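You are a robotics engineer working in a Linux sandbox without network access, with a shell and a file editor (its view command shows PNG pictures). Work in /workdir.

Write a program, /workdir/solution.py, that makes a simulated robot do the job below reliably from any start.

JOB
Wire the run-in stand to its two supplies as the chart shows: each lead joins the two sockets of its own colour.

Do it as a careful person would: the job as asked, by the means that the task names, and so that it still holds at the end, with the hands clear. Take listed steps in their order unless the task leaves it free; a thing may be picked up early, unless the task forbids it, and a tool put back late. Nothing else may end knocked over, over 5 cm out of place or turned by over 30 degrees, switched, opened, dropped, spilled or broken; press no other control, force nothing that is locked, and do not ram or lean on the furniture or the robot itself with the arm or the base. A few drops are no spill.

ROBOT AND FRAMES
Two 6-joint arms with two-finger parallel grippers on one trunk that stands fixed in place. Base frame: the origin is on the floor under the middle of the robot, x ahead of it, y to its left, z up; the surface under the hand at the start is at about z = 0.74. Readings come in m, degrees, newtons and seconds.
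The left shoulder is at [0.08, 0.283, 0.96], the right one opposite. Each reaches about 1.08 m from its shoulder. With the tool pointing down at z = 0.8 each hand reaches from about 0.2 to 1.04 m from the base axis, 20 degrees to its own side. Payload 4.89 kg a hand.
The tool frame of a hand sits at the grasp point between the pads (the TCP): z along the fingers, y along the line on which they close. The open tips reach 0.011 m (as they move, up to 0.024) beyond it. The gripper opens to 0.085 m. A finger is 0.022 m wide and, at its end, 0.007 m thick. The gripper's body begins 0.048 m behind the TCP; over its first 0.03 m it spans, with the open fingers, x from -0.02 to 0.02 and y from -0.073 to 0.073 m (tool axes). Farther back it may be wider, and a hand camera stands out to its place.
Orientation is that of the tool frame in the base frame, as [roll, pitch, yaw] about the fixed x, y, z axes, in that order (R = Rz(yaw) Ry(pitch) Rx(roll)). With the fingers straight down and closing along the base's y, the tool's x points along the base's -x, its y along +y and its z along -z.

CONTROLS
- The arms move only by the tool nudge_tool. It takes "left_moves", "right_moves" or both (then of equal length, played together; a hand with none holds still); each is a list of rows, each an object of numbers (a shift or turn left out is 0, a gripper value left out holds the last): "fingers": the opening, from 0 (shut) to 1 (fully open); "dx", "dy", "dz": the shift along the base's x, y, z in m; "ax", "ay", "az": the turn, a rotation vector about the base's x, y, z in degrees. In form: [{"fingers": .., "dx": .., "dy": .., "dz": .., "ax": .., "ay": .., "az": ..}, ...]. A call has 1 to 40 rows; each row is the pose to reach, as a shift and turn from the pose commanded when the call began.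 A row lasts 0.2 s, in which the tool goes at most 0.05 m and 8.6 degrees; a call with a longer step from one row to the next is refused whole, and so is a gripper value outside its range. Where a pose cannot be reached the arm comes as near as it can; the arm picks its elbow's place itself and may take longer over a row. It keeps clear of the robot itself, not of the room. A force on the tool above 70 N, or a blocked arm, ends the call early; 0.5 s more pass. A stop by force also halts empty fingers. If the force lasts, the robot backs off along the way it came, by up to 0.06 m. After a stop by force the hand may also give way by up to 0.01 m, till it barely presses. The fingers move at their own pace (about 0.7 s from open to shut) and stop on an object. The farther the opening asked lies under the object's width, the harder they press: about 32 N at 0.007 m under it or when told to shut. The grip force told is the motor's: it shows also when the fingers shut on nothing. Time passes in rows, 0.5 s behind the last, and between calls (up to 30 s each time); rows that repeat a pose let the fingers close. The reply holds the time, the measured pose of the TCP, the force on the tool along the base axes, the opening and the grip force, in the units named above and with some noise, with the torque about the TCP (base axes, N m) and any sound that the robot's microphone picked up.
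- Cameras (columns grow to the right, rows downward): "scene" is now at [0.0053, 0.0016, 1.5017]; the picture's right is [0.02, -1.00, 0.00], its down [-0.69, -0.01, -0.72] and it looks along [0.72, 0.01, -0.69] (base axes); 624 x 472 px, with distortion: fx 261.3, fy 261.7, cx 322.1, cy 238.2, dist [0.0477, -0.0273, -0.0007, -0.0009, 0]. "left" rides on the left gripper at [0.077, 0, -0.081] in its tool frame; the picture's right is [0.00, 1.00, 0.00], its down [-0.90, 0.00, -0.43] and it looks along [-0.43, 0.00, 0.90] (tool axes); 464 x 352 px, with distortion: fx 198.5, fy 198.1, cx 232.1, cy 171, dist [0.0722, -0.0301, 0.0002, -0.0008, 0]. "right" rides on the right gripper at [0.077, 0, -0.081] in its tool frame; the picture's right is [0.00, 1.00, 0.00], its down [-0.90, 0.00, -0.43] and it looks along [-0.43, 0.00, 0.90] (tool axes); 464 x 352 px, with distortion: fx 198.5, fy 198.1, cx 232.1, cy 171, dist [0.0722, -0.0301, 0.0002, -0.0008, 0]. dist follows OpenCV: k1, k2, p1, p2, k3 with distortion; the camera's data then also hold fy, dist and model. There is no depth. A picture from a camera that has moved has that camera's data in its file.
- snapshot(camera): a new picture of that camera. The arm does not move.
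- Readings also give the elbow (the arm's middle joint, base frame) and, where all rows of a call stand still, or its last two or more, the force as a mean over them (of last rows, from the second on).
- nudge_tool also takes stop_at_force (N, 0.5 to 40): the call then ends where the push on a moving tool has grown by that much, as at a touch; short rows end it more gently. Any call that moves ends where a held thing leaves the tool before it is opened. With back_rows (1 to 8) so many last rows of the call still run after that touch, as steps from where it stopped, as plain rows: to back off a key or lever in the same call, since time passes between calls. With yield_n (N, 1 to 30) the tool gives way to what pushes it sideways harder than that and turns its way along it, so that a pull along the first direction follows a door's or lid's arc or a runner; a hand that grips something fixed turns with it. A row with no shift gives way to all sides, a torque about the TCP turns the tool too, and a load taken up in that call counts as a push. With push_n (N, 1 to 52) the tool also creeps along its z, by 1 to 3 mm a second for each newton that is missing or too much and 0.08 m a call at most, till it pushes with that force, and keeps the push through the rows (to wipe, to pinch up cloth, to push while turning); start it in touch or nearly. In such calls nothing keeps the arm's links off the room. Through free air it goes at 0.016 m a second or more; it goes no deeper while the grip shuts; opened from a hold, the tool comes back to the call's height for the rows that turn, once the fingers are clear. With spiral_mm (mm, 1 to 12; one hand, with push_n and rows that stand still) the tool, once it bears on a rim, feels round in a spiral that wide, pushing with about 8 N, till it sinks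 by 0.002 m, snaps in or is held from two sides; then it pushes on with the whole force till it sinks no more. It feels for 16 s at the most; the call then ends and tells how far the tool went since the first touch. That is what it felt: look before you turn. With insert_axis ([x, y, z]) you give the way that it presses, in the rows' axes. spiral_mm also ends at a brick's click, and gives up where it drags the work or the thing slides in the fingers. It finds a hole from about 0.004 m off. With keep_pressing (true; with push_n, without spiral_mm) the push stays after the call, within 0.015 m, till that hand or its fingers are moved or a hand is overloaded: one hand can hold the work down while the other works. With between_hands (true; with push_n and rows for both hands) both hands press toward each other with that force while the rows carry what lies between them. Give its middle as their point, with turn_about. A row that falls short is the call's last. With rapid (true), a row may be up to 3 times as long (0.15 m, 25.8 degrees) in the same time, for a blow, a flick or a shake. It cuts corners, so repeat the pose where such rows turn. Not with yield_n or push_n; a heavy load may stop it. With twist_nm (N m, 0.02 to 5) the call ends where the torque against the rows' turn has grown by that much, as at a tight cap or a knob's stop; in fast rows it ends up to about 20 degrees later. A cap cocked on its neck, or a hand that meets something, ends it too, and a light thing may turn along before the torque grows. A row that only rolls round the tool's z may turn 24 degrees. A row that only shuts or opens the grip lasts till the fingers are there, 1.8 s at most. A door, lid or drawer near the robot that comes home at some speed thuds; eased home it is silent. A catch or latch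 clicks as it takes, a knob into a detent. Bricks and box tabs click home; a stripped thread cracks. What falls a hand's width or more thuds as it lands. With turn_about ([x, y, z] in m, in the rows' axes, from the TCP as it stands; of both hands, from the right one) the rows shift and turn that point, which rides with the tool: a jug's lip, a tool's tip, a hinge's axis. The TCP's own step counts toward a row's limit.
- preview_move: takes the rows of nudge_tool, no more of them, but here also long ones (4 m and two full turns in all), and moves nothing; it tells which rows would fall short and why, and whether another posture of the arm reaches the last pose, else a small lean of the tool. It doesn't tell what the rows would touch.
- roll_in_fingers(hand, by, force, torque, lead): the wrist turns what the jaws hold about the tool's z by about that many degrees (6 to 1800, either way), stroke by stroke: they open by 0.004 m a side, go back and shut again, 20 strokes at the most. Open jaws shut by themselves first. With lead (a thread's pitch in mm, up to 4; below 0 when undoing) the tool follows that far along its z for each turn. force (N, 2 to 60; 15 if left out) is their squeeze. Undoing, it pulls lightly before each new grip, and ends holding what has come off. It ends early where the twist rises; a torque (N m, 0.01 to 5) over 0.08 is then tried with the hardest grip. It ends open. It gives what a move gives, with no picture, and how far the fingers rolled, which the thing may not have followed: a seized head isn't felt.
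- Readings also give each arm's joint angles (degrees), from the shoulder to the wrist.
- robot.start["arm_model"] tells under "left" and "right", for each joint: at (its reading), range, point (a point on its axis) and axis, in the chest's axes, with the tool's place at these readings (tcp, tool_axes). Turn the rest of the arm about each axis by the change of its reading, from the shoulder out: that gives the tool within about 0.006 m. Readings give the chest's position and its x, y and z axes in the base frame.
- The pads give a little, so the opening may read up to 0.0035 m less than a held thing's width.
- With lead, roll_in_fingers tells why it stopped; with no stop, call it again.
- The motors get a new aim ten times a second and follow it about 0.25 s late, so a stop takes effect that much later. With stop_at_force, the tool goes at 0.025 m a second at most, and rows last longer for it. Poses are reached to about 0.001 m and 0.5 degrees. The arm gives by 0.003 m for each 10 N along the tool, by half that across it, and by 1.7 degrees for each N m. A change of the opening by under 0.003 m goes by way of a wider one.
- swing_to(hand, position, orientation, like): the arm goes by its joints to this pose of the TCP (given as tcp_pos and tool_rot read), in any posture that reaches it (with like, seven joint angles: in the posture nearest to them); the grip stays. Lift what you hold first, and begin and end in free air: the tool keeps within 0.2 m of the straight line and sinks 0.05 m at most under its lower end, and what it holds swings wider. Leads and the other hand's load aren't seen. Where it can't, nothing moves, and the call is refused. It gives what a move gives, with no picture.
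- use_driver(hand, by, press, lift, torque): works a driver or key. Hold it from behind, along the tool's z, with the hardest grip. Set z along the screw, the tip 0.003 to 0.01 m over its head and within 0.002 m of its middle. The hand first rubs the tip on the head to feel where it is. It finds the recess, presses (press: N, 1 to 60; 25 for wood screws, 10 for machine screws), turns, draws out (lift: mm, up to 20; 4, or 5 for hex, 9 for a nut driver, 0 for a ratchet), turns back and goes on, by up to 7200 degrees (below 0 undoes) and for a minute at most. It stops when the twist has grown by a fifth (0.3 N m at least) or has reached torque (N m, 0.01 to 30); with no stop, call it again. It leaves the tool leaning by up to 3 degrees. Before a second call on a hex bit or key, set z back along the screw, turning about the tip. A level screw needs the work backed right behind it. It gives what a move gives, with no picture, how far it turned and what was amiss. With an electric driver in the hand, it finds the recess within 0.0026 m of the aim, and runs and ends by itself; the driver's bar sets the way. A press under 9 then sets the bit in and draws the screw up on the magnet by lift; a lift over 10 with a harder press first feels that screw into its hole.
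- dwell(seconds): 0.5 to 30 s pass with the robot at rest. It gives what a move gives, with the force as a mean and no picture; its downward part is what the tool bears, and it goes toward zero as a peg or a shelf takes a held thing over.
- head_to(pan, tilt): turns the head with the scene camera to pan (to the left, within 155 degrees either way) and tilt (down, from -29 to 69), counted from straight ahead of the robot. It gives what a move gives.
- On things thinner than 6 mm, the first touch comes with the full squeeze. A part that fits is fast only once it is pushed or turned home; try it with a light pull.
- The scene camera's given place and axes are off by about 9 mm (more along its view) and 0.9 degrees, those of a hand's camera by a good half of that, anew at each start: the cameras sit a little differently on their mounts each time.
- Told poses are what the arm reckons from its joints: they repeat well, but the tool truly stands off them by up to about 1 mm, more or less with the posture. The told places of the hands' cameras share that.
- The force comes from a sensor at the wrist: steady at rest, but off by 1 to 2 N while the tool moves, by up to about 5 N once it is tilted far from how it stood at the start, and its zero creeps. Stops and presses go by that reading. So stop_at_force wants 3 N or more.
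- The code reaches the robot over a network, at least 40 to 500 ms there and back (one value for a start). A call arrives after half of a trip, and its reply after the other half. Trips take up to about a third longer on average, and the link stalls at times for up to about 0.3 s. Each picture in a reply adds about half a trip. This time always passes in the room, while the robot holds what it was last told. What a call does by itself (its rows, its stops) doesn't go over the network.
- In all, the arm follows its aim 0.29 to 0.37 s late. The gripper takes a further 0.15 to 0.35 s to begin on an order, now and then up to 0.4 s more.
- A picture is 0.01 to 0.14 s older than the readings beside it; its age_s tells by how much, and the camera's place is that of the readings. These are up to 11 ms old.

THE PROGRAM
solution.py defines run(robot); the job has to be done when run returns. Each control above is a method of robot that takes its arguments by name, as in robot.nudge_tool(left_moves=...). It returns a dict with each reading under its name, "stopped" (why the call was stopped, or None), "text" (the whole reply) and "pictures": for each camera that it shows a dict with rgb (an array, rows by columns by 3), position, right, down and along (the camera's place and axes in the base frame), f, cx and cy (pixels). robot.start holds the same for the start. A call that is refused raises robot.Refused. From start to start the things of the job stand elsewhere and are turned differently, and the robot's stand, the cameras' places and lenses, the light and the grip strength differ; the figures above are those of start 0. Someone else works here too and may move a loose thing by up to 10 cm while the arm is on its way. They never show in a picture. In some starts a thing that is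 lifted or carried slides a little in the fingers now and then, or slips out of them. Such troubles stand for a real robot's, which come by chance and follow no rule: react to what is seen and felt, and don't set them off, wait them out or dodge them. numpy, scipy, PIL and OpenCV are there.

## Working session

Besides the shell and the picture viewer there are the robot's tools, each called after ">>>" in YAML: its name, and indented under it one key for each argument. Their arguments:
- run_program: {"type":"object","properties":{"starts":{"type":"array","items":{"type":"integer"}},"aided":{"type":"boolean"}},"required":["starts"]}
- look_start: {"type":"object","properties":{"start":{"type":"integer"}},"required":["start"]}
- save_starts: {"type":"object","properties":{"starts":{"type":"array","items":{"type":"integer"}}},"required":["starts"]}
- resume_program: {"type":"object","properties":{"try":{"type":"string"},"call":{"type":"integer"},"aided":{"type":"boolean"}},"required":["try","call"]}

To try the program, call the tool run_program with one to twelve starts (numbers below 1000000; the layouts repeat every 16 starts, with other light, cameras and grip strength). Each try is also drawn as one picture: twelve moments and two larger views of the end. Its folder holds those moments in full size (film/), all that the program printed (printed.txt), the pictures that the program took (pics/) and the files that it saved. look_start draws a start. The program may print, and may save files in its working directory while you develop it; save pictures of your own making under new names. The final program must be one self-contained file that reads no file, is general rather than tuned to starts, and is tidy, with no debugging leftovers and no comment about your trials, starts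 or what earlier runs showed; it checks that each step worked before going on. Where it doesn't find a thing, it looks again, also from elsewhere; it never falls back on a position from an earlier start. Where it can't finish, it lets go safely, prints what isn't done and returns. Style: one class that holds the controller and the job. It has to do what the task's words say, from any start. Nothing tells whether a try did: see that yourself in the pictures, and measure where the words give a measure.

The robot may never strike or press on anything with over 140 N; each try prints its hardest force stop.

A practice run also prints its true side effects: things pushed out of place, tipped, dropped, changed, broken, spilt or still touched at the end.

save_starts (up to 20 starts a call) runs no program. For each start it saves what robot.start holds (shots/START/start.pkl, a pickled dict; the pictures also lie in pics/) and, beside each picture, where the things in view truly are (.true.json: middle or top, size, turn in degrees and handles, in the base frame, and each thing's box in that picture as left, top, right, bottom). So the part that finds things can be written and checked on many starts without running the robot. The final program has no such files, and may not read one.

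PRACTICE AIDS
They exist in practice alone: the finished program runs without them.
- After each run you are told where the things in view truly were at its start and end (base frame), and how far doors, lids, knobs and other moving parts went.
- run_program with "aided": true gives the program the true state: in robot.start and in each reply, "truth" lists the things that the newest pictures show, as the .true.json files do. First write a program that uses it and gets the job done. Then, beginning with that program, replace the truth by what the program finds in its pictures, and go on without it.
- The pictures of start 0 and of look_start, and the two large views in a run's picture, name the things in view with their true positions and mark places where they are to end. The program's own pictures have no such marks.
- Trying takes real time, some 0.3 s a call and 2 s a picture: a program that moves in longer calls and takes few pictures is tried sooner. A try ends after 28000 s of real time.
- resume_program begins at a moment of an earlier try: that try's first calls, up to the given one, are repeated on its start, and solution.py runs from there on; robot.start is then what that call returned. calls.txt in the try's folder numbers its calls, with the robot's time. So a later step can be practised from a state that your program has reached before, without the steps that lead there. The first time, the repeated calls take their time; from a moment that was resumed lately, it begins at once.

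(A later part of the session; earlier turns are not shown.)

```bash
cd /workdir; ls -R runs/003_start1 | head -70; head -c 4500 runs/003_start1/printed.txt; grep -E '^(----|snap)' runs/003_start1/printed.txt; cat runs/003_start1/calls.txt | cut -c1-200
```

```text
runs/003_start1:
calls.txt
film
film.png
pics
printed.txt
solution.py

runs/003_start1/film:
00_0s.png
01_0s.png
02_5s.png
03_5s.png
04_12s.png
05_12s.png
06_19s.png
07_19s.png
08_19s.png
09_19s.png
10_19s.png
11_19s.png

runs/003_start1/pics:
000_left.json
000_left.png
000_right.json
000_right.png
000_scene.json
000_scene.png
002_left.json
002_left.png
004_left.json
004_left.png
007_left.json
007_left.png
009_left.json
009_left.png
012_left.json
012_left.png
015_left.json
015_left.png
018_left.json
018_left.png
019_scene.json
019_scene.png
---- 2.890326976776123 [] None
clock: 2.7
left_tcp_pos: [0.6199, 0.2004, 0.9198]
left_tool_rot: [-179.9, 0.0, 179.9]
left_contact_force: [0.1, -0.4, 0.0]
left_mean force: [0.27, -0.64, -0.1]
left_wrist_torque: [0.07, 0.02, 0.02]
left_finger_gap: 0.0853
left_gripper_force: 0.1
left_joint angles: [8.5, 20.3, 0.0, 99.9, 120.2, 90.0, 8.5]
left_elbow: [0.2051, 0.3908, 1.3591]
right_tcp_pos: [0.6226, -0.2847, 1.0472]
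right_tool_rot: [180.0, -0.1, 180.0]
right_contact_force: [-0.3, 0.2, 0.2]
right_mean force: [-0.14, 0.19, 0.2]
right_wrist_torque: [-0.03, -0.02, -0.02]
right_finger_gap: 0.0853
right_gripper_force: 0.0
right_joint angles: [0.1, 11.0, 0.0, 91.9, 102.9, 90.0, 0.2]
right_elbow: [0.141, -0.413, 1.3769]
left joints allow a turn about the tool's z of: [180.0, -160.0]
chest position: [-0.0001, 0.0001, 0.96]
chest axes: [[1.0, 0.0, 0.0], [0.0, 1.0, 0.0], [0.0, 0.0, 1.0]]
head pan, tilt: [0.2, 49.2]
snap 1.1166746616363525 ['stopped', 'text', 'taken', 'truth', 'pictures']
taken
---- 1.8385558128356934 [] None
clock: 5.0
left_tcp_pos: [0.6601, 0.2, 0.8394]
left_tool_rot: [179.8, 30.0, 179.8]
left_contact_force: [0.0, 0.0, 0.7]
left_mean force: [0.14, -0.39, 1.25]
left_wrist_torque: [0.02, 0.04, -0.05]
left_finger_gap: 0.0853
left_gripper_force: 0.1
left_joint angles: [10.0, 29.7, 0.0, 117.5, 176.7, 95.1, 8.5]
left_elbow: [0.266, 0.377, 1.3291]
right_tcp_pos: [0.6226, -0.2847, 1.0472]
right_tool_rot: [180.0, -0.1, 180.0]
right_contact_force: [-0.1, 0.4, 0.3]
right_mean force: [-0.13, 0.06, 0.29]
right_wrist_torque: [-0.05, 0.02, 0.01]
right_finger_gap: 0.0853
right_gripper_force: 0.1
right_joint angles: [0.1, 11.0, 0.0, 91.9, 102.9, 90.0, 0.2]
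right_elbow: [0.141, -0.413, 1.3769]
left joints allow a turn about the tool's z of: [180.0, -160.0]
chest position: [-0.0001, 0.0001, 0.96]
chest axes: [[1.0, 0.0, 0.0], [0.0, 1.0, 0.0], [0.0, 0.0, 1.0]]
head pan, tilt: [0.2, 49.2]
snap 1.038909673690796 ['stopped', 'text', 'taken', 'truth', 'pictures']
taken
---- 2.1883299350738525 [] None
clock: 6.6
left_tcp_pos: [0.6998, 0.1998, 0.7999]
left_tool_rot: [179.8, 29.9, 179.8]
left_contact_force: [0.0, -0.4, 0.6]
left_mean force: [0.44, -0.4, 0.34]
left_wrist_torque: [0.05, 0.04, 0.0]
left_finger_gap: 0.0853
left_gripper_force: 0.1
left_joint angles: [9.3, 37.6, 0.0, 111.5, 178.7, 94.7, 7.9]
left_elbow: [0.315, 0.3711, 1.2968]
right_tcp_pos: [0.6226, -0.2847, 1.0472]
right_tool_rot: [180.0, -0.1, 180.0]
right_contact_force: [-0.3, 0.2, 0.5]
right_mean force: [-0.02, 0.31, 0.32]
right_wrist_torque: [-0.02, -0.03, 0.01]
right_finger_gap: 0.0853
right_gripper_force: 0.0
right_joint angles: [0.1, 11.0, 0.0, 91.9, 102.9, 90.0, 0.2]
right_elbow: [0.141, -0.413, 1.3769]
left joints allow a turn about the tool's z of: [180.0, -160.0]
chest position: [-0.0001, 0.0001, 0.96]
chest axes: [[1.0, 0.0, 0.0], [0.0, 1.0, 0.0], [0.0, 0.0, 1.0]]
head pan, tilt: [0.2, 49.2]
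snap 0.9568688869476318 ['stopped', 'text', 'taken', 'truth', 'pictures']
taken
---- 2.0487096309661865 [] None
clock: 9.3
left_tcp_pos: [0.6998, 0.0197, 0.7992]
left_tool_rot: [179.8, 29.9, 179.8]
left_contact_force: [-0.2, 0.0, 0.5]
left_mean force: [0.33, -0.41, 0.43]
left_wrist_torque: [0.02, 0.02, -0.02]
left_finger_gap: 0.0853
left_gripper_force: 0.0
left_joint angles: [25.9, 44.8, 0.0, 94.9, 167.0, 102.7, 22.7]
left_elbow: [0.3258, 0.283, 1.2619]
right_tcp_pos: [0.6226, -0.2846, 1.0472]
right_tool_rot: [180.0, 0.0, 180.0]
right_contact_force: [0.1, 0.3, -0.1]
right_mean force: [-0.11, 0.35, 0.1]
right_wrist_torque: [-0.02, -0.01, -0.01]
right_finger_gap: 0.0853
right_gripper_force: 0.0
right_joint angles: [0.2, 11.0, 0.0, 91.9, 102.9, 90.0, 0.2]
right_elbow: [0.141, -0.413, 1.3769]
left joints allow a turn about the tool's z of: [190.0, -150.0]
chest position: [-0.0001, 0.0001, 0.96]
chest axes: [[1.0, 0.0, 0.0], [0.0, 1.0, 0.0], [0.0, 0.0, 1.0]]
head pan, tilt: [0.2, 49.2]
snap 0.9582607746124268 ['stopped', 'text', 'taken', 'truth', 'pictures']
taken
---- 2.2386281490325928 [] None
clock: 11.9
left_tcp_pos: [0.7997, 0.0201, 0.9492]
left_tool_rot: [179.8, 49.8, 179.8]
left_contact_force: [0.1, 0.2, 0.9]
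left_mean force: [0.42, -0.08, 0.97]
left_wrist_torque: [0.0, 0.07, -0.08]
left_finger_gap: 0.0853
left_gripper_force: 0.0
left_joint angles: [24.5, 43.2, 0.0, 84.1, 174.5, 108.5, 16.2]
left_elbow: [0.3217, 0.2929, 1.27]
right_tcp_pos: [0.6227, -0.2845, 1.0472]
right_tool_rot: [180.0, -0.1, 180.0]
right_contact_force: [0.2, 0.4, 0.0]
right_mean force: [0.09, 0.23, -0.07]
r---- 2.890326976776123 [] None
snap 1.1166746616363525 ['stopped', 'text', 'taken', 'truth', 'pictures']
---- 1.8385558128356934 [] None
snap 1.038909673690796 ['stopped', 'text', 'taken', 'truth', 'pictures']
---- 2.1883299350738525 [] None
snap 0.9568688869476318 ['stopped', 'text', 'taken', 'truth', 'pictures']
---- 2.0487096309661865 [] None
snap 0.9582607746124268 ['stopped', 'text', 'taken', 'truth', 'pictures']
---- 2.2386281490325928 [] None
snap 1.5234272480010986 ['stopped', 'text', 'taken', 'truth', 'pictures']
---- 2.878505229949951 [] None
---- 1.8870773315429688 [] None
snap 1.050560712814331 ['stopped', 'text', 'taken', 'truth', 'pictures']
---- 2.6611897945404053 [] None
snap 1.6680655479431152 ['stopped', 'text', 'taken', 'truth', 'pictures']
snap 1.2037532329559326 ['stopped', 'text', 'taken', 'truth', 'pictures']
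1 2.7 s nudge_tool
2 2.8 s snapshot
3 5.0 s nudge_tool
4 5.1 s snapshot
5 6.6 s nudge_tool
6 6.7 s snapshot
7 9.3 s nudge_tool
8 9.3 s snapshot
9 11.9 s nudge_tool
10 12.0 s snapshot
11 14.9 s nudge_tool
12 16.6 s nudge_tool
13 16.7 s snapshot
14 18.9 s nudge_tool
15 18.9 s snapshot
16 19.1 s snapshot
```

View /workdir/runs/003_start1/film.png

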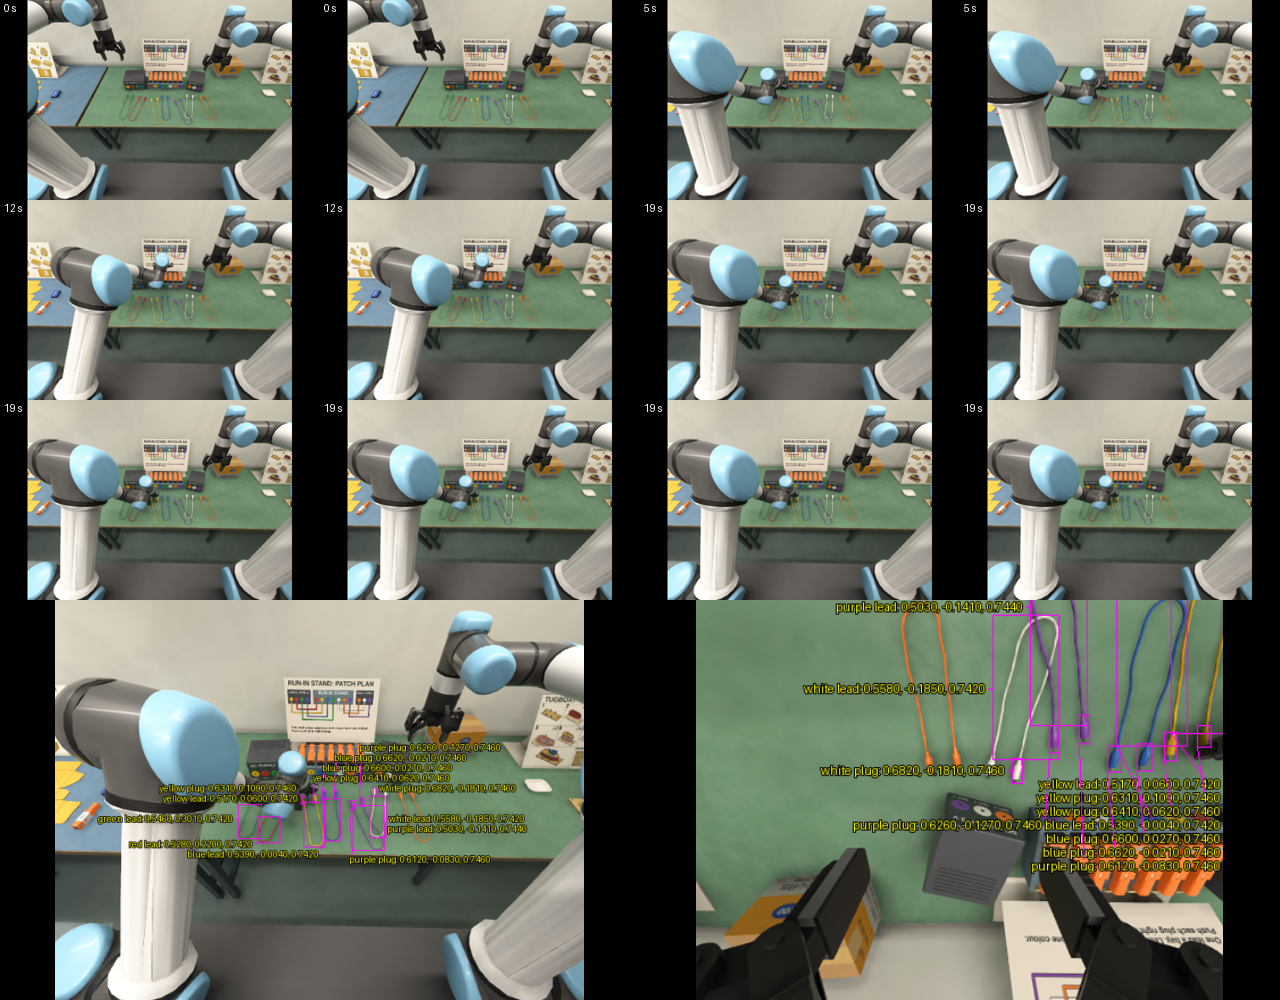

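```bash
cd /workdir; cat > mont.py <<'EOF'
import sys,cv2,numpy as np,os
def mont(files,out,cols=3,scale=1.0,flip=True,crop=None):
    ims=[]
    for f in files:
        im=cv2.imread(f) if isinstance(f,str) else f
        if flip and isinstance(f,str) and 'scene' not in f: im=im[::-1,::-1].copy()
        if crop: im=im[crop[1]:crop[3],crop[0]:crop[2]]
        im=cv2.resize(im,None,fx=scale,fy=scale,interpolation=cv2.INTER_CUBIC)
        if isinstance(f,str): cv2.putText(im,os.path.basename(f)[:-4],(4,14),0,0.5,(0,255,255),1)
        ims.append(im)
    h=max(i.shape[0] for i in ims);w=max(i.shape[1] for i in ims)
    ims=[cv2.copyMakeBorder(i,0,h-i.shape[0]+2,0,w-i.shape[1]+2,0) for i in ims]
    while len(ims)%cols: ims.append(np.zeros_like(ims[0]))
    cv2.imwrite(out,np.vstack([np.hstack(ims[i:i+cols]) for i in range(0,len(ims),cols)]))
if __name__=='__main__':
    mont(sys.argv[4:],sys.argv[1],int(sys.argv[2]),float(sys.argv[3]))
EOF
python3 mont.py tmp/a.png 2 1.7 runs/003_start1/pics/{002,004,007,009}_left.png; python3 mont.py tmp/b.png 2 1.7 runs/003_start1/pics/{012,015,018}_left.png
```

```text
(no output)
```

View /workdir/tmp/a.png

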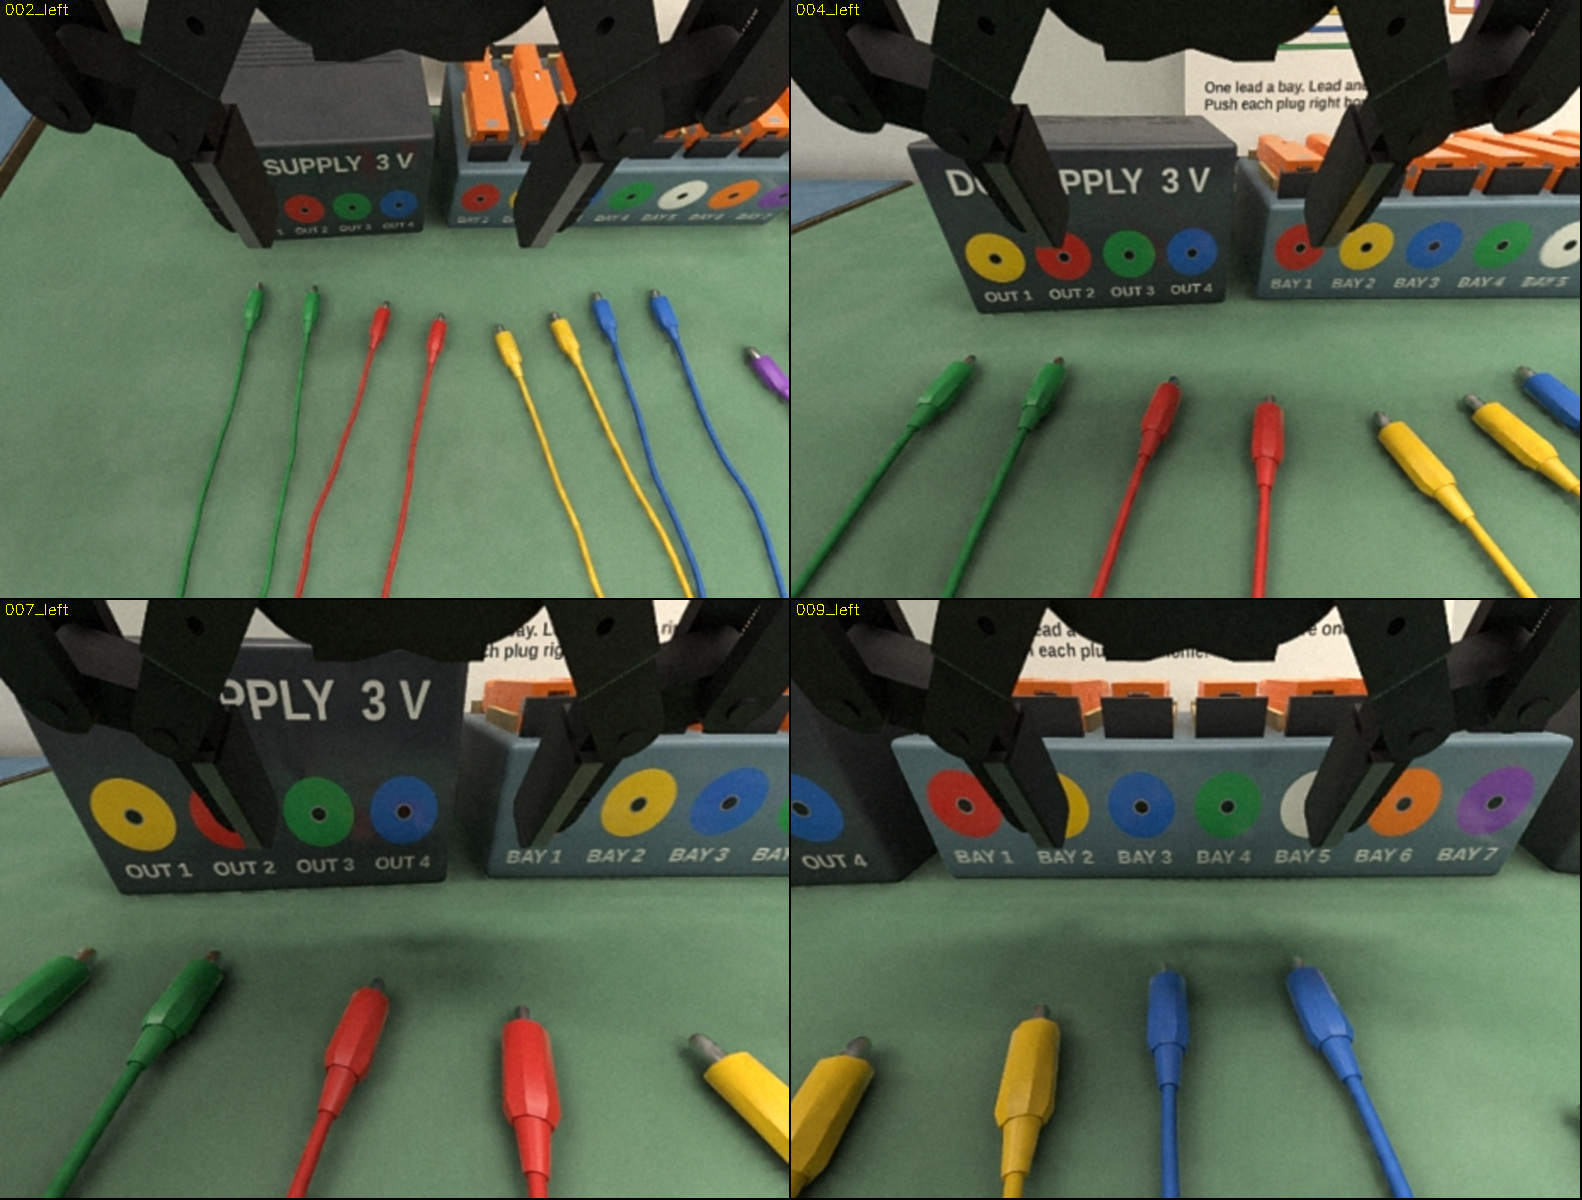

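View /workdir/tmp/b.png

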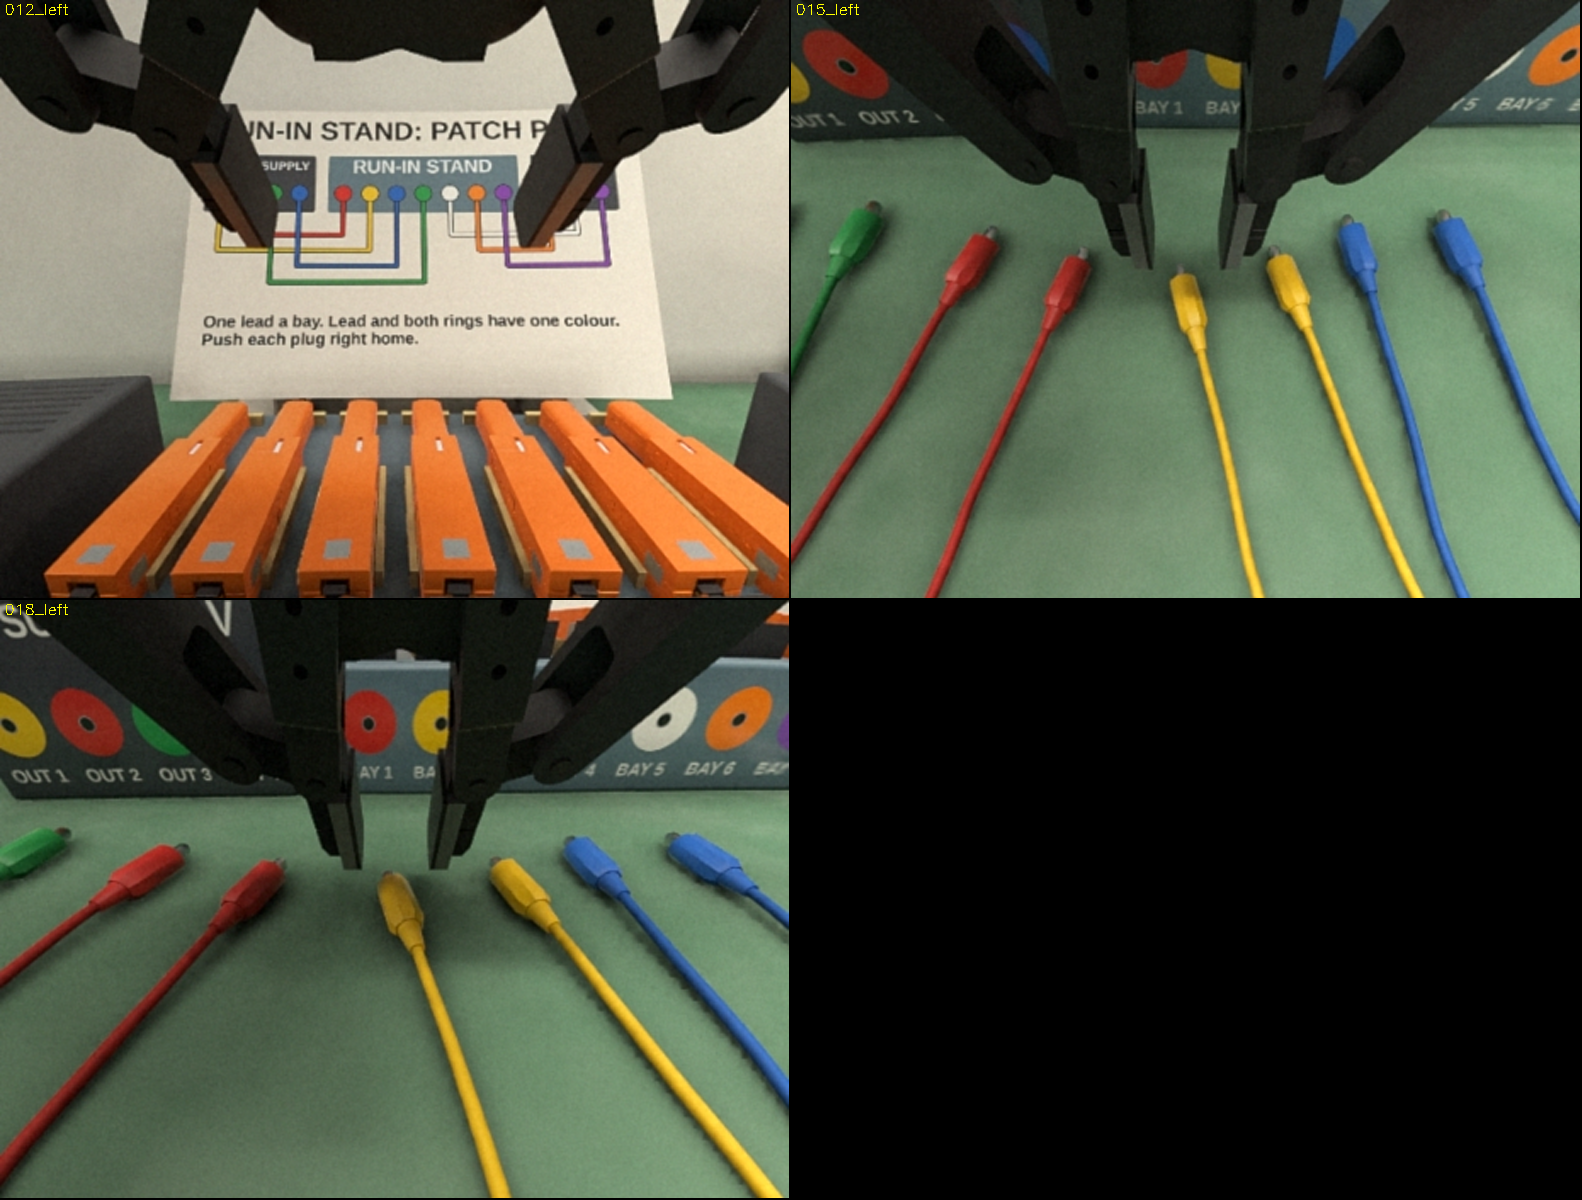

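```bash
cd /workdir; cat > lib.py <<'EOF'
import json,cv2,numpy as np
def load(f):
    d=json.load(open(f[:-4]+'.json'))
    d={k:(np.array(v,float) if isinstance(v,list) else v) for k,v in d.items()}
    d['rgb']=cv2.imread(f)[:,:,::-1].copy()
    return d
def KD(d): return np.array([[d['f'],0,d['cx']],[0,d.get('fy',d['f']),d['cy']],[0,0,1.]]),np.array(d['dist'],float)
def RR(d):
    R=np.stack([d['right'],d['down'],d['along']],1);u,s,v=np.linalg.svd(R);return u@v
def ray(d,uv):
    K,D=KD(d);n=cv2.undistortPoints(np.array(uv,float).reshape(-1,1,2),K,D).reshape(-1,2)
    r=np.c_[n,np.ones(len(n))]@RR(d).T
    return r/np.linalg.norm(r,axis=1,keepdims=True)
def proj(d,P):
    K,D=KD(d);Q=(np.array(P,float).reshape(-1,3)-d['position'])@RR(d)
    return cv2.projectPoints(Q,np.zeros(3),np.zeros(3),K,D)[0].reshape(-1,2)
def tri(obs):
    A=np.zeros((3,3));b=np.zeros(3)
    for d,uv in obs:
        r=ray(d,uv)[0];M=np.eye(3)-np.outer(r,r);A+=M;b+=M@d['position']
    return np.linalg.solve(A,b)
EOF
cat > tmp/t.py <<'EOF'
import sys;sys.path.insert(0,'/workdir')
from lib import *
P={k:load(f'runs/003_start1/pics/{k}_left.png') for k in ['002','004','007','009','015','018']}
def uv(x,y,col,row):
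    x-=col*791;y-=row*600
    return np.array([463-((x+.5)/1.7-.5),351-((y+.5)/1.7-.5)])
obs={'out1':[('004',uv(994,259,1,0)),('007',uv(134,817,0,1)),('018',uv(8,724,0,1))],
'out2':[('002',uv(304,209,0,0)),('004',uv(1063,257,1,0)),('015',uv(846,66,1,0)),('018',uv(86,723,0,1))],
'out3':[('002',uv(352,207,0,0)),('004',uv(1129,255,1,0)),('007',uv(318,813,0,1))],
'out4':[('002',uv(398,205,0,0)),('004',uv(1191,253,1,0)),('007',uv(404,811,0,1)),('009',uv(801,808,1,1))],
'bay1':[('002',uv(480,198,0,0)),('004',uv(1300,247,1,0)),('009',uv(965,804,1,1)),('018',uv(368,723,0,1))],
'bay2':[('004',uv(1366,246,1,0)),('007',uv(639,804,0,1)),('018',uv(441,723,0,1))],
'bay3':[('004',uv(1434,246,1,0)),('007',uv(729,803,0,1)),('009',uv(1140,806,1,1))],
'bay4':[('002',uv(632,196,0,0)),('004',uv(1503,246,1,0)),('009',uv(1227,806,1,1))],
'bay6':[('002',uv(735,195,0,0)),('009',uv(1403,804,1,1)),('018',uv(738,719,0,1))],
}
for k,o in obs.items():
    X=tri([(P[a],b) for a,b in o]);print(k,X.round(4),[np.round(proj(P[a],X)[0]-b,1) for a,b in o])
print('top corner supply',tri([(P['004'],uv(1237,140,1,0)),(P['002'],uv(433,140,0,0))]))
print('bottom corner supply',tri([(P['004'],uv(1224,302,1,0)),(P['002'],uv(421,232,0,0)),(P['007'],uv(445,881,0,1))]))
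print('stand top corner',tri([(P['007'],uv(516,741,0,1)),(P['009'],uv(893,740,1,1)),(P['004'],uv(1270,200,1,0))]))
# rectified plug picture
d=P['015']
xs=np.arange(0.68,0.58,-0.0001);ys=np.arange(0.19,0.04,-0.0001)
Y,X=np.meshgrid(ys,xs)
u=proj(d,np.c_[X.ravel(),Y.ravel(),np.full(X.size,0.746)]).reshape(*X.shape,2).astype(np.float32)
im=cv2.remap(d['rgb'],u[...,0],u[...,1],cv2.INTER_CUBIC)[:,:,::-1].copy()
for i in range(0,1000,100): cv2.line(im,(0,i),(20,i),(0,0,0))
cv2.imwrite('tmp/a.png',im)
EOF
python3 tmp/t.py; python3 - <<'EOF'
import pickle,numpy as np
from scipy.spatial.transform import Rotation as Rot
np.set_printoptions(precision=4,suppress=True)
for i in range(16):
    s=pickle.load(open(f'/workdir/shots/{i}/start.pkl','rb'))
    out=[]
    for h in ['left','right']:
        p=s['pictures'][h];R=Rot.from_euler('xyz',s[h+'_tool_rot'],degrees=True).as_matrix()
        out+=[s[h+'_tcp_pos'],R.T@(p['position']-s[h+'_tcp_pos']),R.T@p['along'],p['f'],p['rgb'].shape[:2]]
    print(i,*out,s['pictures']['scene']['f'],s['pictures']['scene']['rgb'].shape)
EOF
```

```text
out1 [0.7404 0.3142 0.7771] [array([-0.4,  0.6]), array([ 0.3, -0.6]), array([ 0.2, -0.2])]
out2 [0.741  0.2738 0.777 ] [array([-0.6,  0.6]), array([ 0.1, -0.5]), array([0.5, 0.6]), array([ 1. , -0.5])]
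out3 [0.7398 0.2334 0.7799] [array([-0.4,  0. ]), array([0.4, 0.3]), array([ 0.3, -0.4])]
out4 [0.7481 0.1947 0.7768] [array([-0.6,  1.8]), array([-0.3,  0. ]), array([ 0. , -1.7]), array([ 2.8, -1.3])]
bay1 [0.7545 0.1243 0.7767] [array([-0.6,  1.4]), array([-0.3, -0.5]), array([ 1.4, -1.6]), array([-0. ,  0.1])]
bay2 [0.7567 0.0821 0.7764] [array([-0.,  0.]), array([ 0.3, -0.6]), array([-0.1,  0.5])]
bay3 [0.756  0.0408 0.7767] [array([0.2, 0.6]), array([-0.4, -0.3]), array([ 0. , -0.5])]
bay4 [ 7.527e-01 -5.000e-04  7.769e-01] [array([0.1, 0.9]), array([-1.6, -0. ]), array([ 0.9, -1.4])]
bay6 [ 0.7505 -0.0812  0.7776] [array([0.8, 0.3]), array([ 0.7, -0.9]), array([-2.2,  0.9])]
top corner supply [0.74095808 0.17298031 0.84179829]
bottom corner supply [0.74232659 0.17304777 0.74333038]
stand top corner [0.75977336 0.14603701 0.80498967]
0 [0.6848, 0.3737, 1.0153] [ 0.0766 -0.0001 -0.0807] [-0.4319  0.0013  0.9019] 198.5 (352, 464) [0.637, -0.2873, 1.1008] [ 0.0759 -0.0006 -0.0808] [-0.4314  0.0006  0.9021] 198.5 (352, 464) 261.3 (472, 624, 3)
1 [0.6172, 0.2911, 1.1152] [ 0.0775 -0.     -0.0802] [-0.4307 -0.0005  0.9025] 198.5 (352, 464) [0.6226, -0.2847, 1.0472] [ 0.0781  0.0008 -0.0805] [-0.4314 -0.0005  0.9022] 198.5 (352, 464) 278.6 (472, 624, 3)
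2 [0.6412, 0.2883, 1.1097] [ 0.0769  0.0005 -0.0808] [-0.4314 -0.      0.9022] 198.5 (352, 464) [0.6387, -0.378, 1.0469] [ 0.0761  0.0005 -0.0811] [-0.4299 -0.0002  0.9029] 198.5 (352, 464) 330.1 (472, 624, 3)
3 [0.6648, 0.1819, 1.0168] [ 0.0771 -0.0004 -0.0806] [-0.4301 -0.0011  0.9029] 198.5 (352, 464) [0.5117, -0.2284, 1.1203] [ 0.0779 -0.0004 -0.081 ] [-0.43   -0.0014  0.9028] 198.5 (352, 464) 271.9 (472, 624, 3)
4 [0.5888, 0.3592, 1.0854] [ 0.0763 -0.0004 -0.0808] [-0.4299 -0.0007  0.9029] 198.5 (352, 464) [0.6675, -0.2887, 1.0133] [ 0.0769 -0.0014 -0.0804] [-0.4306 -0.0007  0.9026] 198.5 (352, 464) 281.1 (472, 624, 3)
5 [0.5452, 0.1281, 1.0173] [ 0.0769  0.0008 -0.081 ] [-0.4307 -0.0014  0.9025] 198.5 (352, 464) [0.6717, -0.4254, 1.0312] [ 0.0766  0.0013 -0.0808] [-0.4305 -0.001   0.9026] 198.5 (352, 464) 283.9 (472, 624, 3)
6 [0.5334, 0.1725, 1.1061] [ 0.0766  0.0002 -0.0806] [-0.4305  0.0005  0.9026] 198.5 (352, 464) [0.6098, -0.3484, 1.0962] [ 0.076  -0.0004 -0.081 ] [-0.4305  0.0005  0.9026] 198.5 (352, 464) 323.8 (472, 624, 3)
7 [0.5155, 0.3046, 1.0463] [ 0.077  -0.0006 -0.0805] [-0.4306 -0.0004  0.9025] 198.5 (352, 464) [0.5134, -0.2245, 1.1163] [ 0.0777 -0.0009 -0.0807] [-0.4315 -0.0006  0.9021] 198.5 (352, 464) 304.5 (472, 624, 3)
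8 [0.569, 0.2467, 1.0313] [ 0.0772  0.0001 -0.0808] [-0.4301  0.0004  0.9028] 198.5 (352, 464) [0.509, -0.234, 1.1003] [ 0.0771  0.0012 -0.0808] [-0.4313  0.0011  0.9022] 198.5 (352, 464) 267.0 (472, 624, 3)
9 [0.613, 0.4341, 1.0873] [ 0.0774 -0.0002 -0.0808] [-0.431   0.      0.9023] 198.5 (352, 464) [0.6565, -0.1723, 1.0445] [ 0.0778  0.0008 -0.0809] [-0.4314  0.0003  0.9022] 198.5 (352, 464) 271.1 (472, 624, 3)
10 [0.6175, 0.3263, 1.0195] [ 0.077   0.0005 -0.0808] [-0.43   -0.0019  0.9028] 198.5 (352, 464) [0.5403, -0.1489, 1.0748] [ 0.0767  0.001  -0.0807] [-0.4296 -0.0016  0.903 ] 198.5 (352, 464) 309.5 (472, 624, 3)
11 [0.5323, 0.1745, 1.0633] [ 0.0774 -0.0004 -0.0806] [-0.4305  0.002   0.9027] 198.5 (352, 464) [0.6525, -0.3836, 1.0334] [ 0.078   0.0003 -0.0809] [-0.4296  0.0007  0.9031] 198.5 (352, 464) 287.3 (472, 624, 3)
12 [0.5218, 0.2049, 1.1038] [ 0.0774 -0.0004 -0.0808] [-0.4305  0.0003  0.9026] 198.5 (352, 464) [0.5288, -0.1861, 1.0959] [ 0.0778  0.0001 -0.0809] [-0.4301  0.0008  0.9028] 198.5 (352, 464) 304.9 (472, 624, 3)
13 [0.5472, 0.2769, 1.0774] [ 0.0765 -0.0004 -0.0807] [-0.4296  0.0004  0.9031] 198.5 (352, 464) [0.517, -0.2177, 1.0657] [ 0.0765 -0.0013 -0.0805] [-0.429   0.0011  0.9034] 198.5 (352, 464) 323.2 (472, 624, 3)
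14 [0.5298, 0.1823, 1.0678] [ 0.0762  0.0002 -0.0805] [-0.43   -0.0002  0.9028] 198.5 (352, 464) [0.5574, -0.2868, 1.0426] [ 0.0762 -0.0009 -0.0807] [-0.4293 -0.0001  0.9031] 198.5 (352, 464) 270.1 (472, 624, 3)
15 [0.6248, 0.2669, 1.1129] [ 0.0776  0.0001 -0.0809] [-0.4284  0.0002  0.9036] 198.5 (352, 464) [0.5269, -0.1896, 1.093] [ 0.0777  0.001  -0.0807] [-0.4287  0.0012  0.9034] 198.5 (352, 464) 299.4 (472, 624, 3)
```

View /workdir/tmp/a.png

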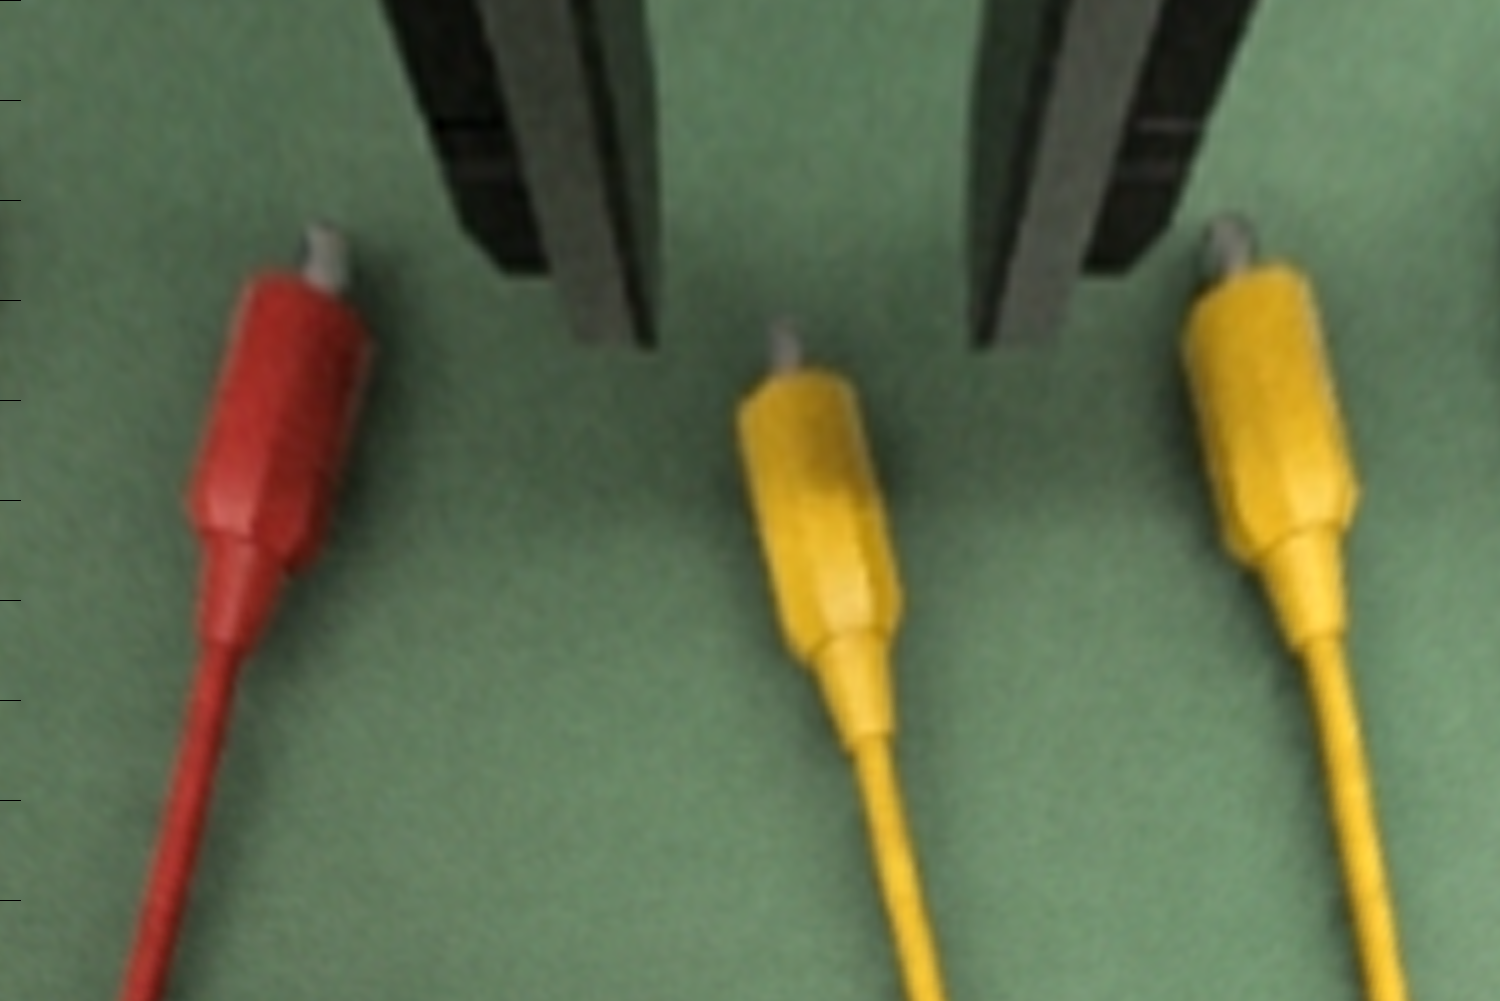

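```bash
cd /workdir; df -h . | tail -1; cat > base.py <<'EOF'
import numpy as np, time, pickle, cv2
from scipy.spatial.transform import Rotation as Rot
np.set_printoptions(precision=4,suppress=True,linewidth=200)
def toolR(yaw, tilt, roll=0):
    return Rot.from_euler('ZYX', [yaw,-tilt,roll], degrees=True).as_matrix() @ np.diag([-1.,1,-1])
def head(yaw): return np.array([np.cos(np.radians(yaw)),np.sin(np.radians(yaw)),0])
class B:
    def __init__(s,robot):
        s.robot=robot; s.r=robot.start; s.log=[]
    def pose(s,h):
        return np.array(s.r[h+'_tcp_pos']), Rot.from_euler('xyz', s.r[h+'_tool_rot'], degrees=True).as_matrix()
    def call(s,h,rows,tag='',**kw):
        r=s.robot.nudge_tool(**{h+'_moves':rows},**kw); s.r=r
        extra=[l for l in r['text'].split('\n') if not l.startswith(('left_','right_','chest','head','clock','left joints','right joints'))]
        print(tag,r['clock'],r[h+'_tcp_pos'],r[h+'_tool_rot'],'F',r.get(h+'_mean force',r[h+'_contact_force']),'T',r[h+'_wrist_torque'],'gap',r[h+'_finger_gap'],r[h+'_gripper_force'],r['stopped'],extra)
        return r
    def move(s,h,p,R=None,fingers=None,step=0.04,hold=2,tag='',**kw):
        p0,R0=s.pose(h)
        d=np.array(p)-p0; rv=np.zeros(3) if R is None else Rot.from_matrix(R@R0.T).as_rotvec(degrees=True)
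        return s.rel(h,d,rv,fingers,step,hold,tag,**kw)
    def rel(s,h,d,rv=np.zeros(3),fingers=None,step=0.04,hold=2,tag='',**kw):
        d=np.array(d,float)
        n=int(max(1,np.ceil(np.linalg.norm(d)/step),np.ceil(np.linalg.norm(rv)/7)))
        rows=[]
        for i in list(range(1,n+1))+[n]*hold:
            t=i/n
            r=dict(dx=d[0]*t,dy=d[1]*t,dz=d[2]*t,ax=rv[0]*t,ay=rv[1]*t,az=rv[2]*t)
            if fingers is not None: r['fingers']=fingers
            rows.append({k:float(v) for k,v in r.items()})
        return s.call(h,rows,tag,**kw)
    def snap(s,c,tag=''):
        r=s.robot.snapshot(camera=c)
        pic=dict(r['pictures'][c]); pic['cam']=c; pic['tag']=tag; pic['r']={k:v for k,v in s.r.items() if k not in('pictures','truth')}; pic['truth']=r.get('truth')
        s.log.append(pic)
        return pic
    def save(s): pickle.dump(s.log,open('log.pkl','wb'))
EOF
cat base.py - > solution.py <<'EOF'
def run(robot):
    b=B(robot); h='left'
    b.move('right',[0.5,-0.45,1.1])
    T=np.array([0.75,0.12,0.777])
    for yaw,tilt,roll,dist,f in [(0,10,0,0.2,1),(-35,15,0,0.16,1),(35,15,0,0.16,1),(0,45,0,0.16,1),(0,25,25,0.15,1),(0,25,-25,0.15,1),(0,20,0,0.10,1)]:
        R=toolR(yaw,tilt,roll)
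        p=T-R@np.array([-0.43,0,0.9])*dist+np.array([0,0,0.02])
        b.move(h,p,R,fingers=f); b.snap(h,'cal')
    R=toolR(13,15)
    b.move(h,[0.56,0.38,0.86],toolR(0,0))
    for f in [1,0.7,0.4,0.15,0.0]:
        b.rel(h,[0,0,0],fingers=f,hold=3); b.snap(h,'fing')
    b.move(h,[0.56,0.38,0.775],R,fingers=0.15)
    b.rel(h,[0,0,-0.02],step=0.001,stop_at_force=4,tag='touch')
    b.rel(h,[0,0,0],tag='rest')
    for i in range(5): b.rel(h,[0,0,0.0005],tag='up')
    b.rel(h,[0,0,0.06],fingers=0.33)
    c=np.array([0.631,0.109,0.746]); a=head(13)
    G=np.array([0,0,0.0205])
    p=c+a*(0.0135-0.0145)-R@G
    b.move(h,p+[0,0,0.05],R); b.snap(h,'above')
    b.move(h,p+[0,0,0.015],R,step=0.02); b.snap(h,'near')
    b.save()
EOF
```

```text
/dev/vda        252G  1.4G   80G   2% /
```

>>> run_program:
  starts: [1]
  aided: true

```text
start 1: the program ran to its end; ended at 52 s after 39 calls; force stops 0; side effects: none; picture: runs/004_start1/film.png
truly, at the start (base frame, m): green lead middle [0.546, 0.301, 0.742]; green plug middle [0.669, 0.319, 0.746], turned -93.0 degrees; green plug middle [0.667, 0.271, 0.746], turned -93.0 degrees; red lead middle [0.528, 0.22, 0.742]; red plug middle [0.653, 0.212, 0.746], turned -105.0 degrees; red plug middle [0.64, 0.166, 0.746], turned -105.0 degrees; yellow lead middle [0.517, 0.06, 0.742]; yellow plug middle [0.631, 0.109, 0.746], turned -77.0 degrees; yellow plug middle [0.641, 0.062, 0.746], turned -77.0 degrees; blue lead middle [0.539, -0.004, 0.742]; blue plug middle [0.66, 0.027, 0.746], turned -87.0 degrees; blue plug middle [0.662, -0.021, 0.746], turned -87.0 degrees; purple lead middle [0.503, -0.141, 0.744]; purple plug middle [0.612, -0.083, 0.746], turned -72.0 degrees; purple plug middle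 [0.626, -0.127, 0.746], turned -79.0 degrees; white lead middle [0.558, -0.185, 0.742]
truly, at the end (base frame, m): green lead middle [0.546, 0.301, 0.742]; green plug middle [0.669, 0.319, 0.746], turned -93.0 degrees; green plug middle [0.667, 0.271, 0.746], turned -93.0 degrees; red lead middle [0.528, 0.22, 0.742]; red plug middle [0.653, 0.212, 0.746], turned -105.0 degrees; red plug middle [0.64, 0.166, 0.746], turned -105.0 degrees; yellow lead middle [0.517, 0.06, 0.742]; yellow plug middle [0.631, 0.109, 0.746], turned -77.0 degrees; yellow plug middle [0.641, 0.062, 0.746], turned -77.0 degrees; blue lead middle [0.539, -0.004, 0.742]; blue plug middle [0.66, 0.027, 0.746], turned -87.0 degrees; blue plug middle [0.662, -0.021, 0.746], turned -87.0 degrees; purple lead middle [0.503, -0.141, 0.744]; purple plug middle [0.612, -0.083, 0.746], turned -72.0 degrees; purple plug middle [0.626, -0.127, 0.746], turned -79.0 degrees; white lead middle [0.558, -0.185, 0.742]
 -0.09, 0.04] gap 0.0853 0.0 None []
 20.2 [0.679, 0.12, 0.8675] [180.0, 19.7, -179.6] F [0.44, -0.09, 0.24] T [0.06, -0.01, -0.02] gap 0.0853 0.0 None []
 23.0 [0.5594, 0.3802, 0.86] [-179.9, 0.1, 179.9] F [-0.28, 0.07, -0.26] T [0.07, 0.01, -0.02] gap 0.0853 0.1 None []
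 24.6 [0.5596, 0.3799, 0.86] [180.0, 0.1, 179.9] F [0.24, -0.48, 0.07] T [0.06, 0.02, -0.01] gap 0.0853 0.1 None []
 26.8 [0.5596, 0.3799, 0.86] [180.0, 0.1, 179.9] F [0.25, -0.51, 0.09] T [0.07, 0.05, 0.0] gap 0.0592 0.1 None []
 29.0 [0.5596, 0.3799, 0.86] [180.0, 0.1, 179.9] F [0.34, -0.63, 0.04] T [0.08, 0.05, 0.0] gap 0.0344 0.1 None []
 31.2 [0.5596, 0.3799, 0.86] [180.0, 0.1, 179.9] F [0.22, -0.47, -0.05] T [0.06, 0.05, 0.01] gap 0.0124 0.2 None []
 33.3 [0.5596, 0.3799, 0.86] [180.0, 0.1, 179.9] F [0.18, -0.3, -0.13] T [0.01, 0.06, 0.01] gap 0.0 25.0 None []
 35.1 [0.5609, 0.3805, 0.7745] [-179.8, 15.0, -167.2] F [0.53, -0.3, 0.54] T [0.08, 0.01, 0.02] gap 0.0128 0.2 None []
touch 38.1 [0.5605, 0.3803, 0.7663] [-179.8, 15.0, -167.2] F [0.5, -0.4, 1.0] T [0.09, 0.02, 0.01] gap 0.0128 0.0 stopped in row 12 (left hand): the force on the tool changed by as much as was asked; the commanded pose now lies on the row's line, as far along as the tool got ["stopped in row 12 (left hand): the force on the tool changed by as much as was asked; the commanded pose now lies on the row's line, as far along as the tool got"]
rest 39.4 [0.5605, 0.3803, 0.7663] [-179.8, 15.0, -167.2] F [0.32, -0.36, 0.85] T [0.07, 0.07, 0.02] gap 0.0128 0.1 None []
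up 40.7 [0.5605, 0.3803, 0.7663] [-179.8, 15.0, -167.2] F [0.18, -0.38, 0.76] T [0.09, 0.03, 0.02] gap 0.0128 0.1 None []
up 42.0 [0.5607, 0.3803, 0.7674] [-179.8, 15.0, -167.2] F [0.11, -0.15, 0.16] T [0.08, 0.02, 0.01] gap 0.0128 0.1 None []
up 43.3 [0.5607, 0.3803, 0.7674] [-179.8, 15.0, -167.2] F [0.01, -0.12, 0.1] T [0.05, -0.01, -0.01] gap 0.0128 0.0 None []
up 44.6 [0.5605, 0.3804, 0.7684] [-179.8, 15.0, -167.2] F [0.06, -0.14, 0.26] T [0.06, 0.01, 0.0] gap 0.0128 0.0 None []
up 45.9 [0.5605, 0.3804, 0.7684] [-179.8, 15.0, -167.2] F [-0.02, -0.17, 0.37] T [0.07, 0.02, 0.0] gap 0.0128 0.0 None []
 47.4 [0.5603, 0.3801, 0.8289] [-179.8, 15.0, -167.2] F [-0.24, -0.57, 0.07] T [0.1, -0.04, 0.01] gap 0.0281 0.1 None []
 50.1 [0.6249, 0.1073, 0.8157] [179.9, 14.9, -167.2] F [0.23, -0.63, 0.01] T [0.02, 0.0, -0.02] gap 0.0281 0.0 None []
 51.7 [0.6251, 0.1082, 0.7812] [-180.0, 14.9, -166.6] F [0.4, -0.35, 0.17] T [0.01, 0.04, 0.01] gap 0.0281 0.0 None []
```

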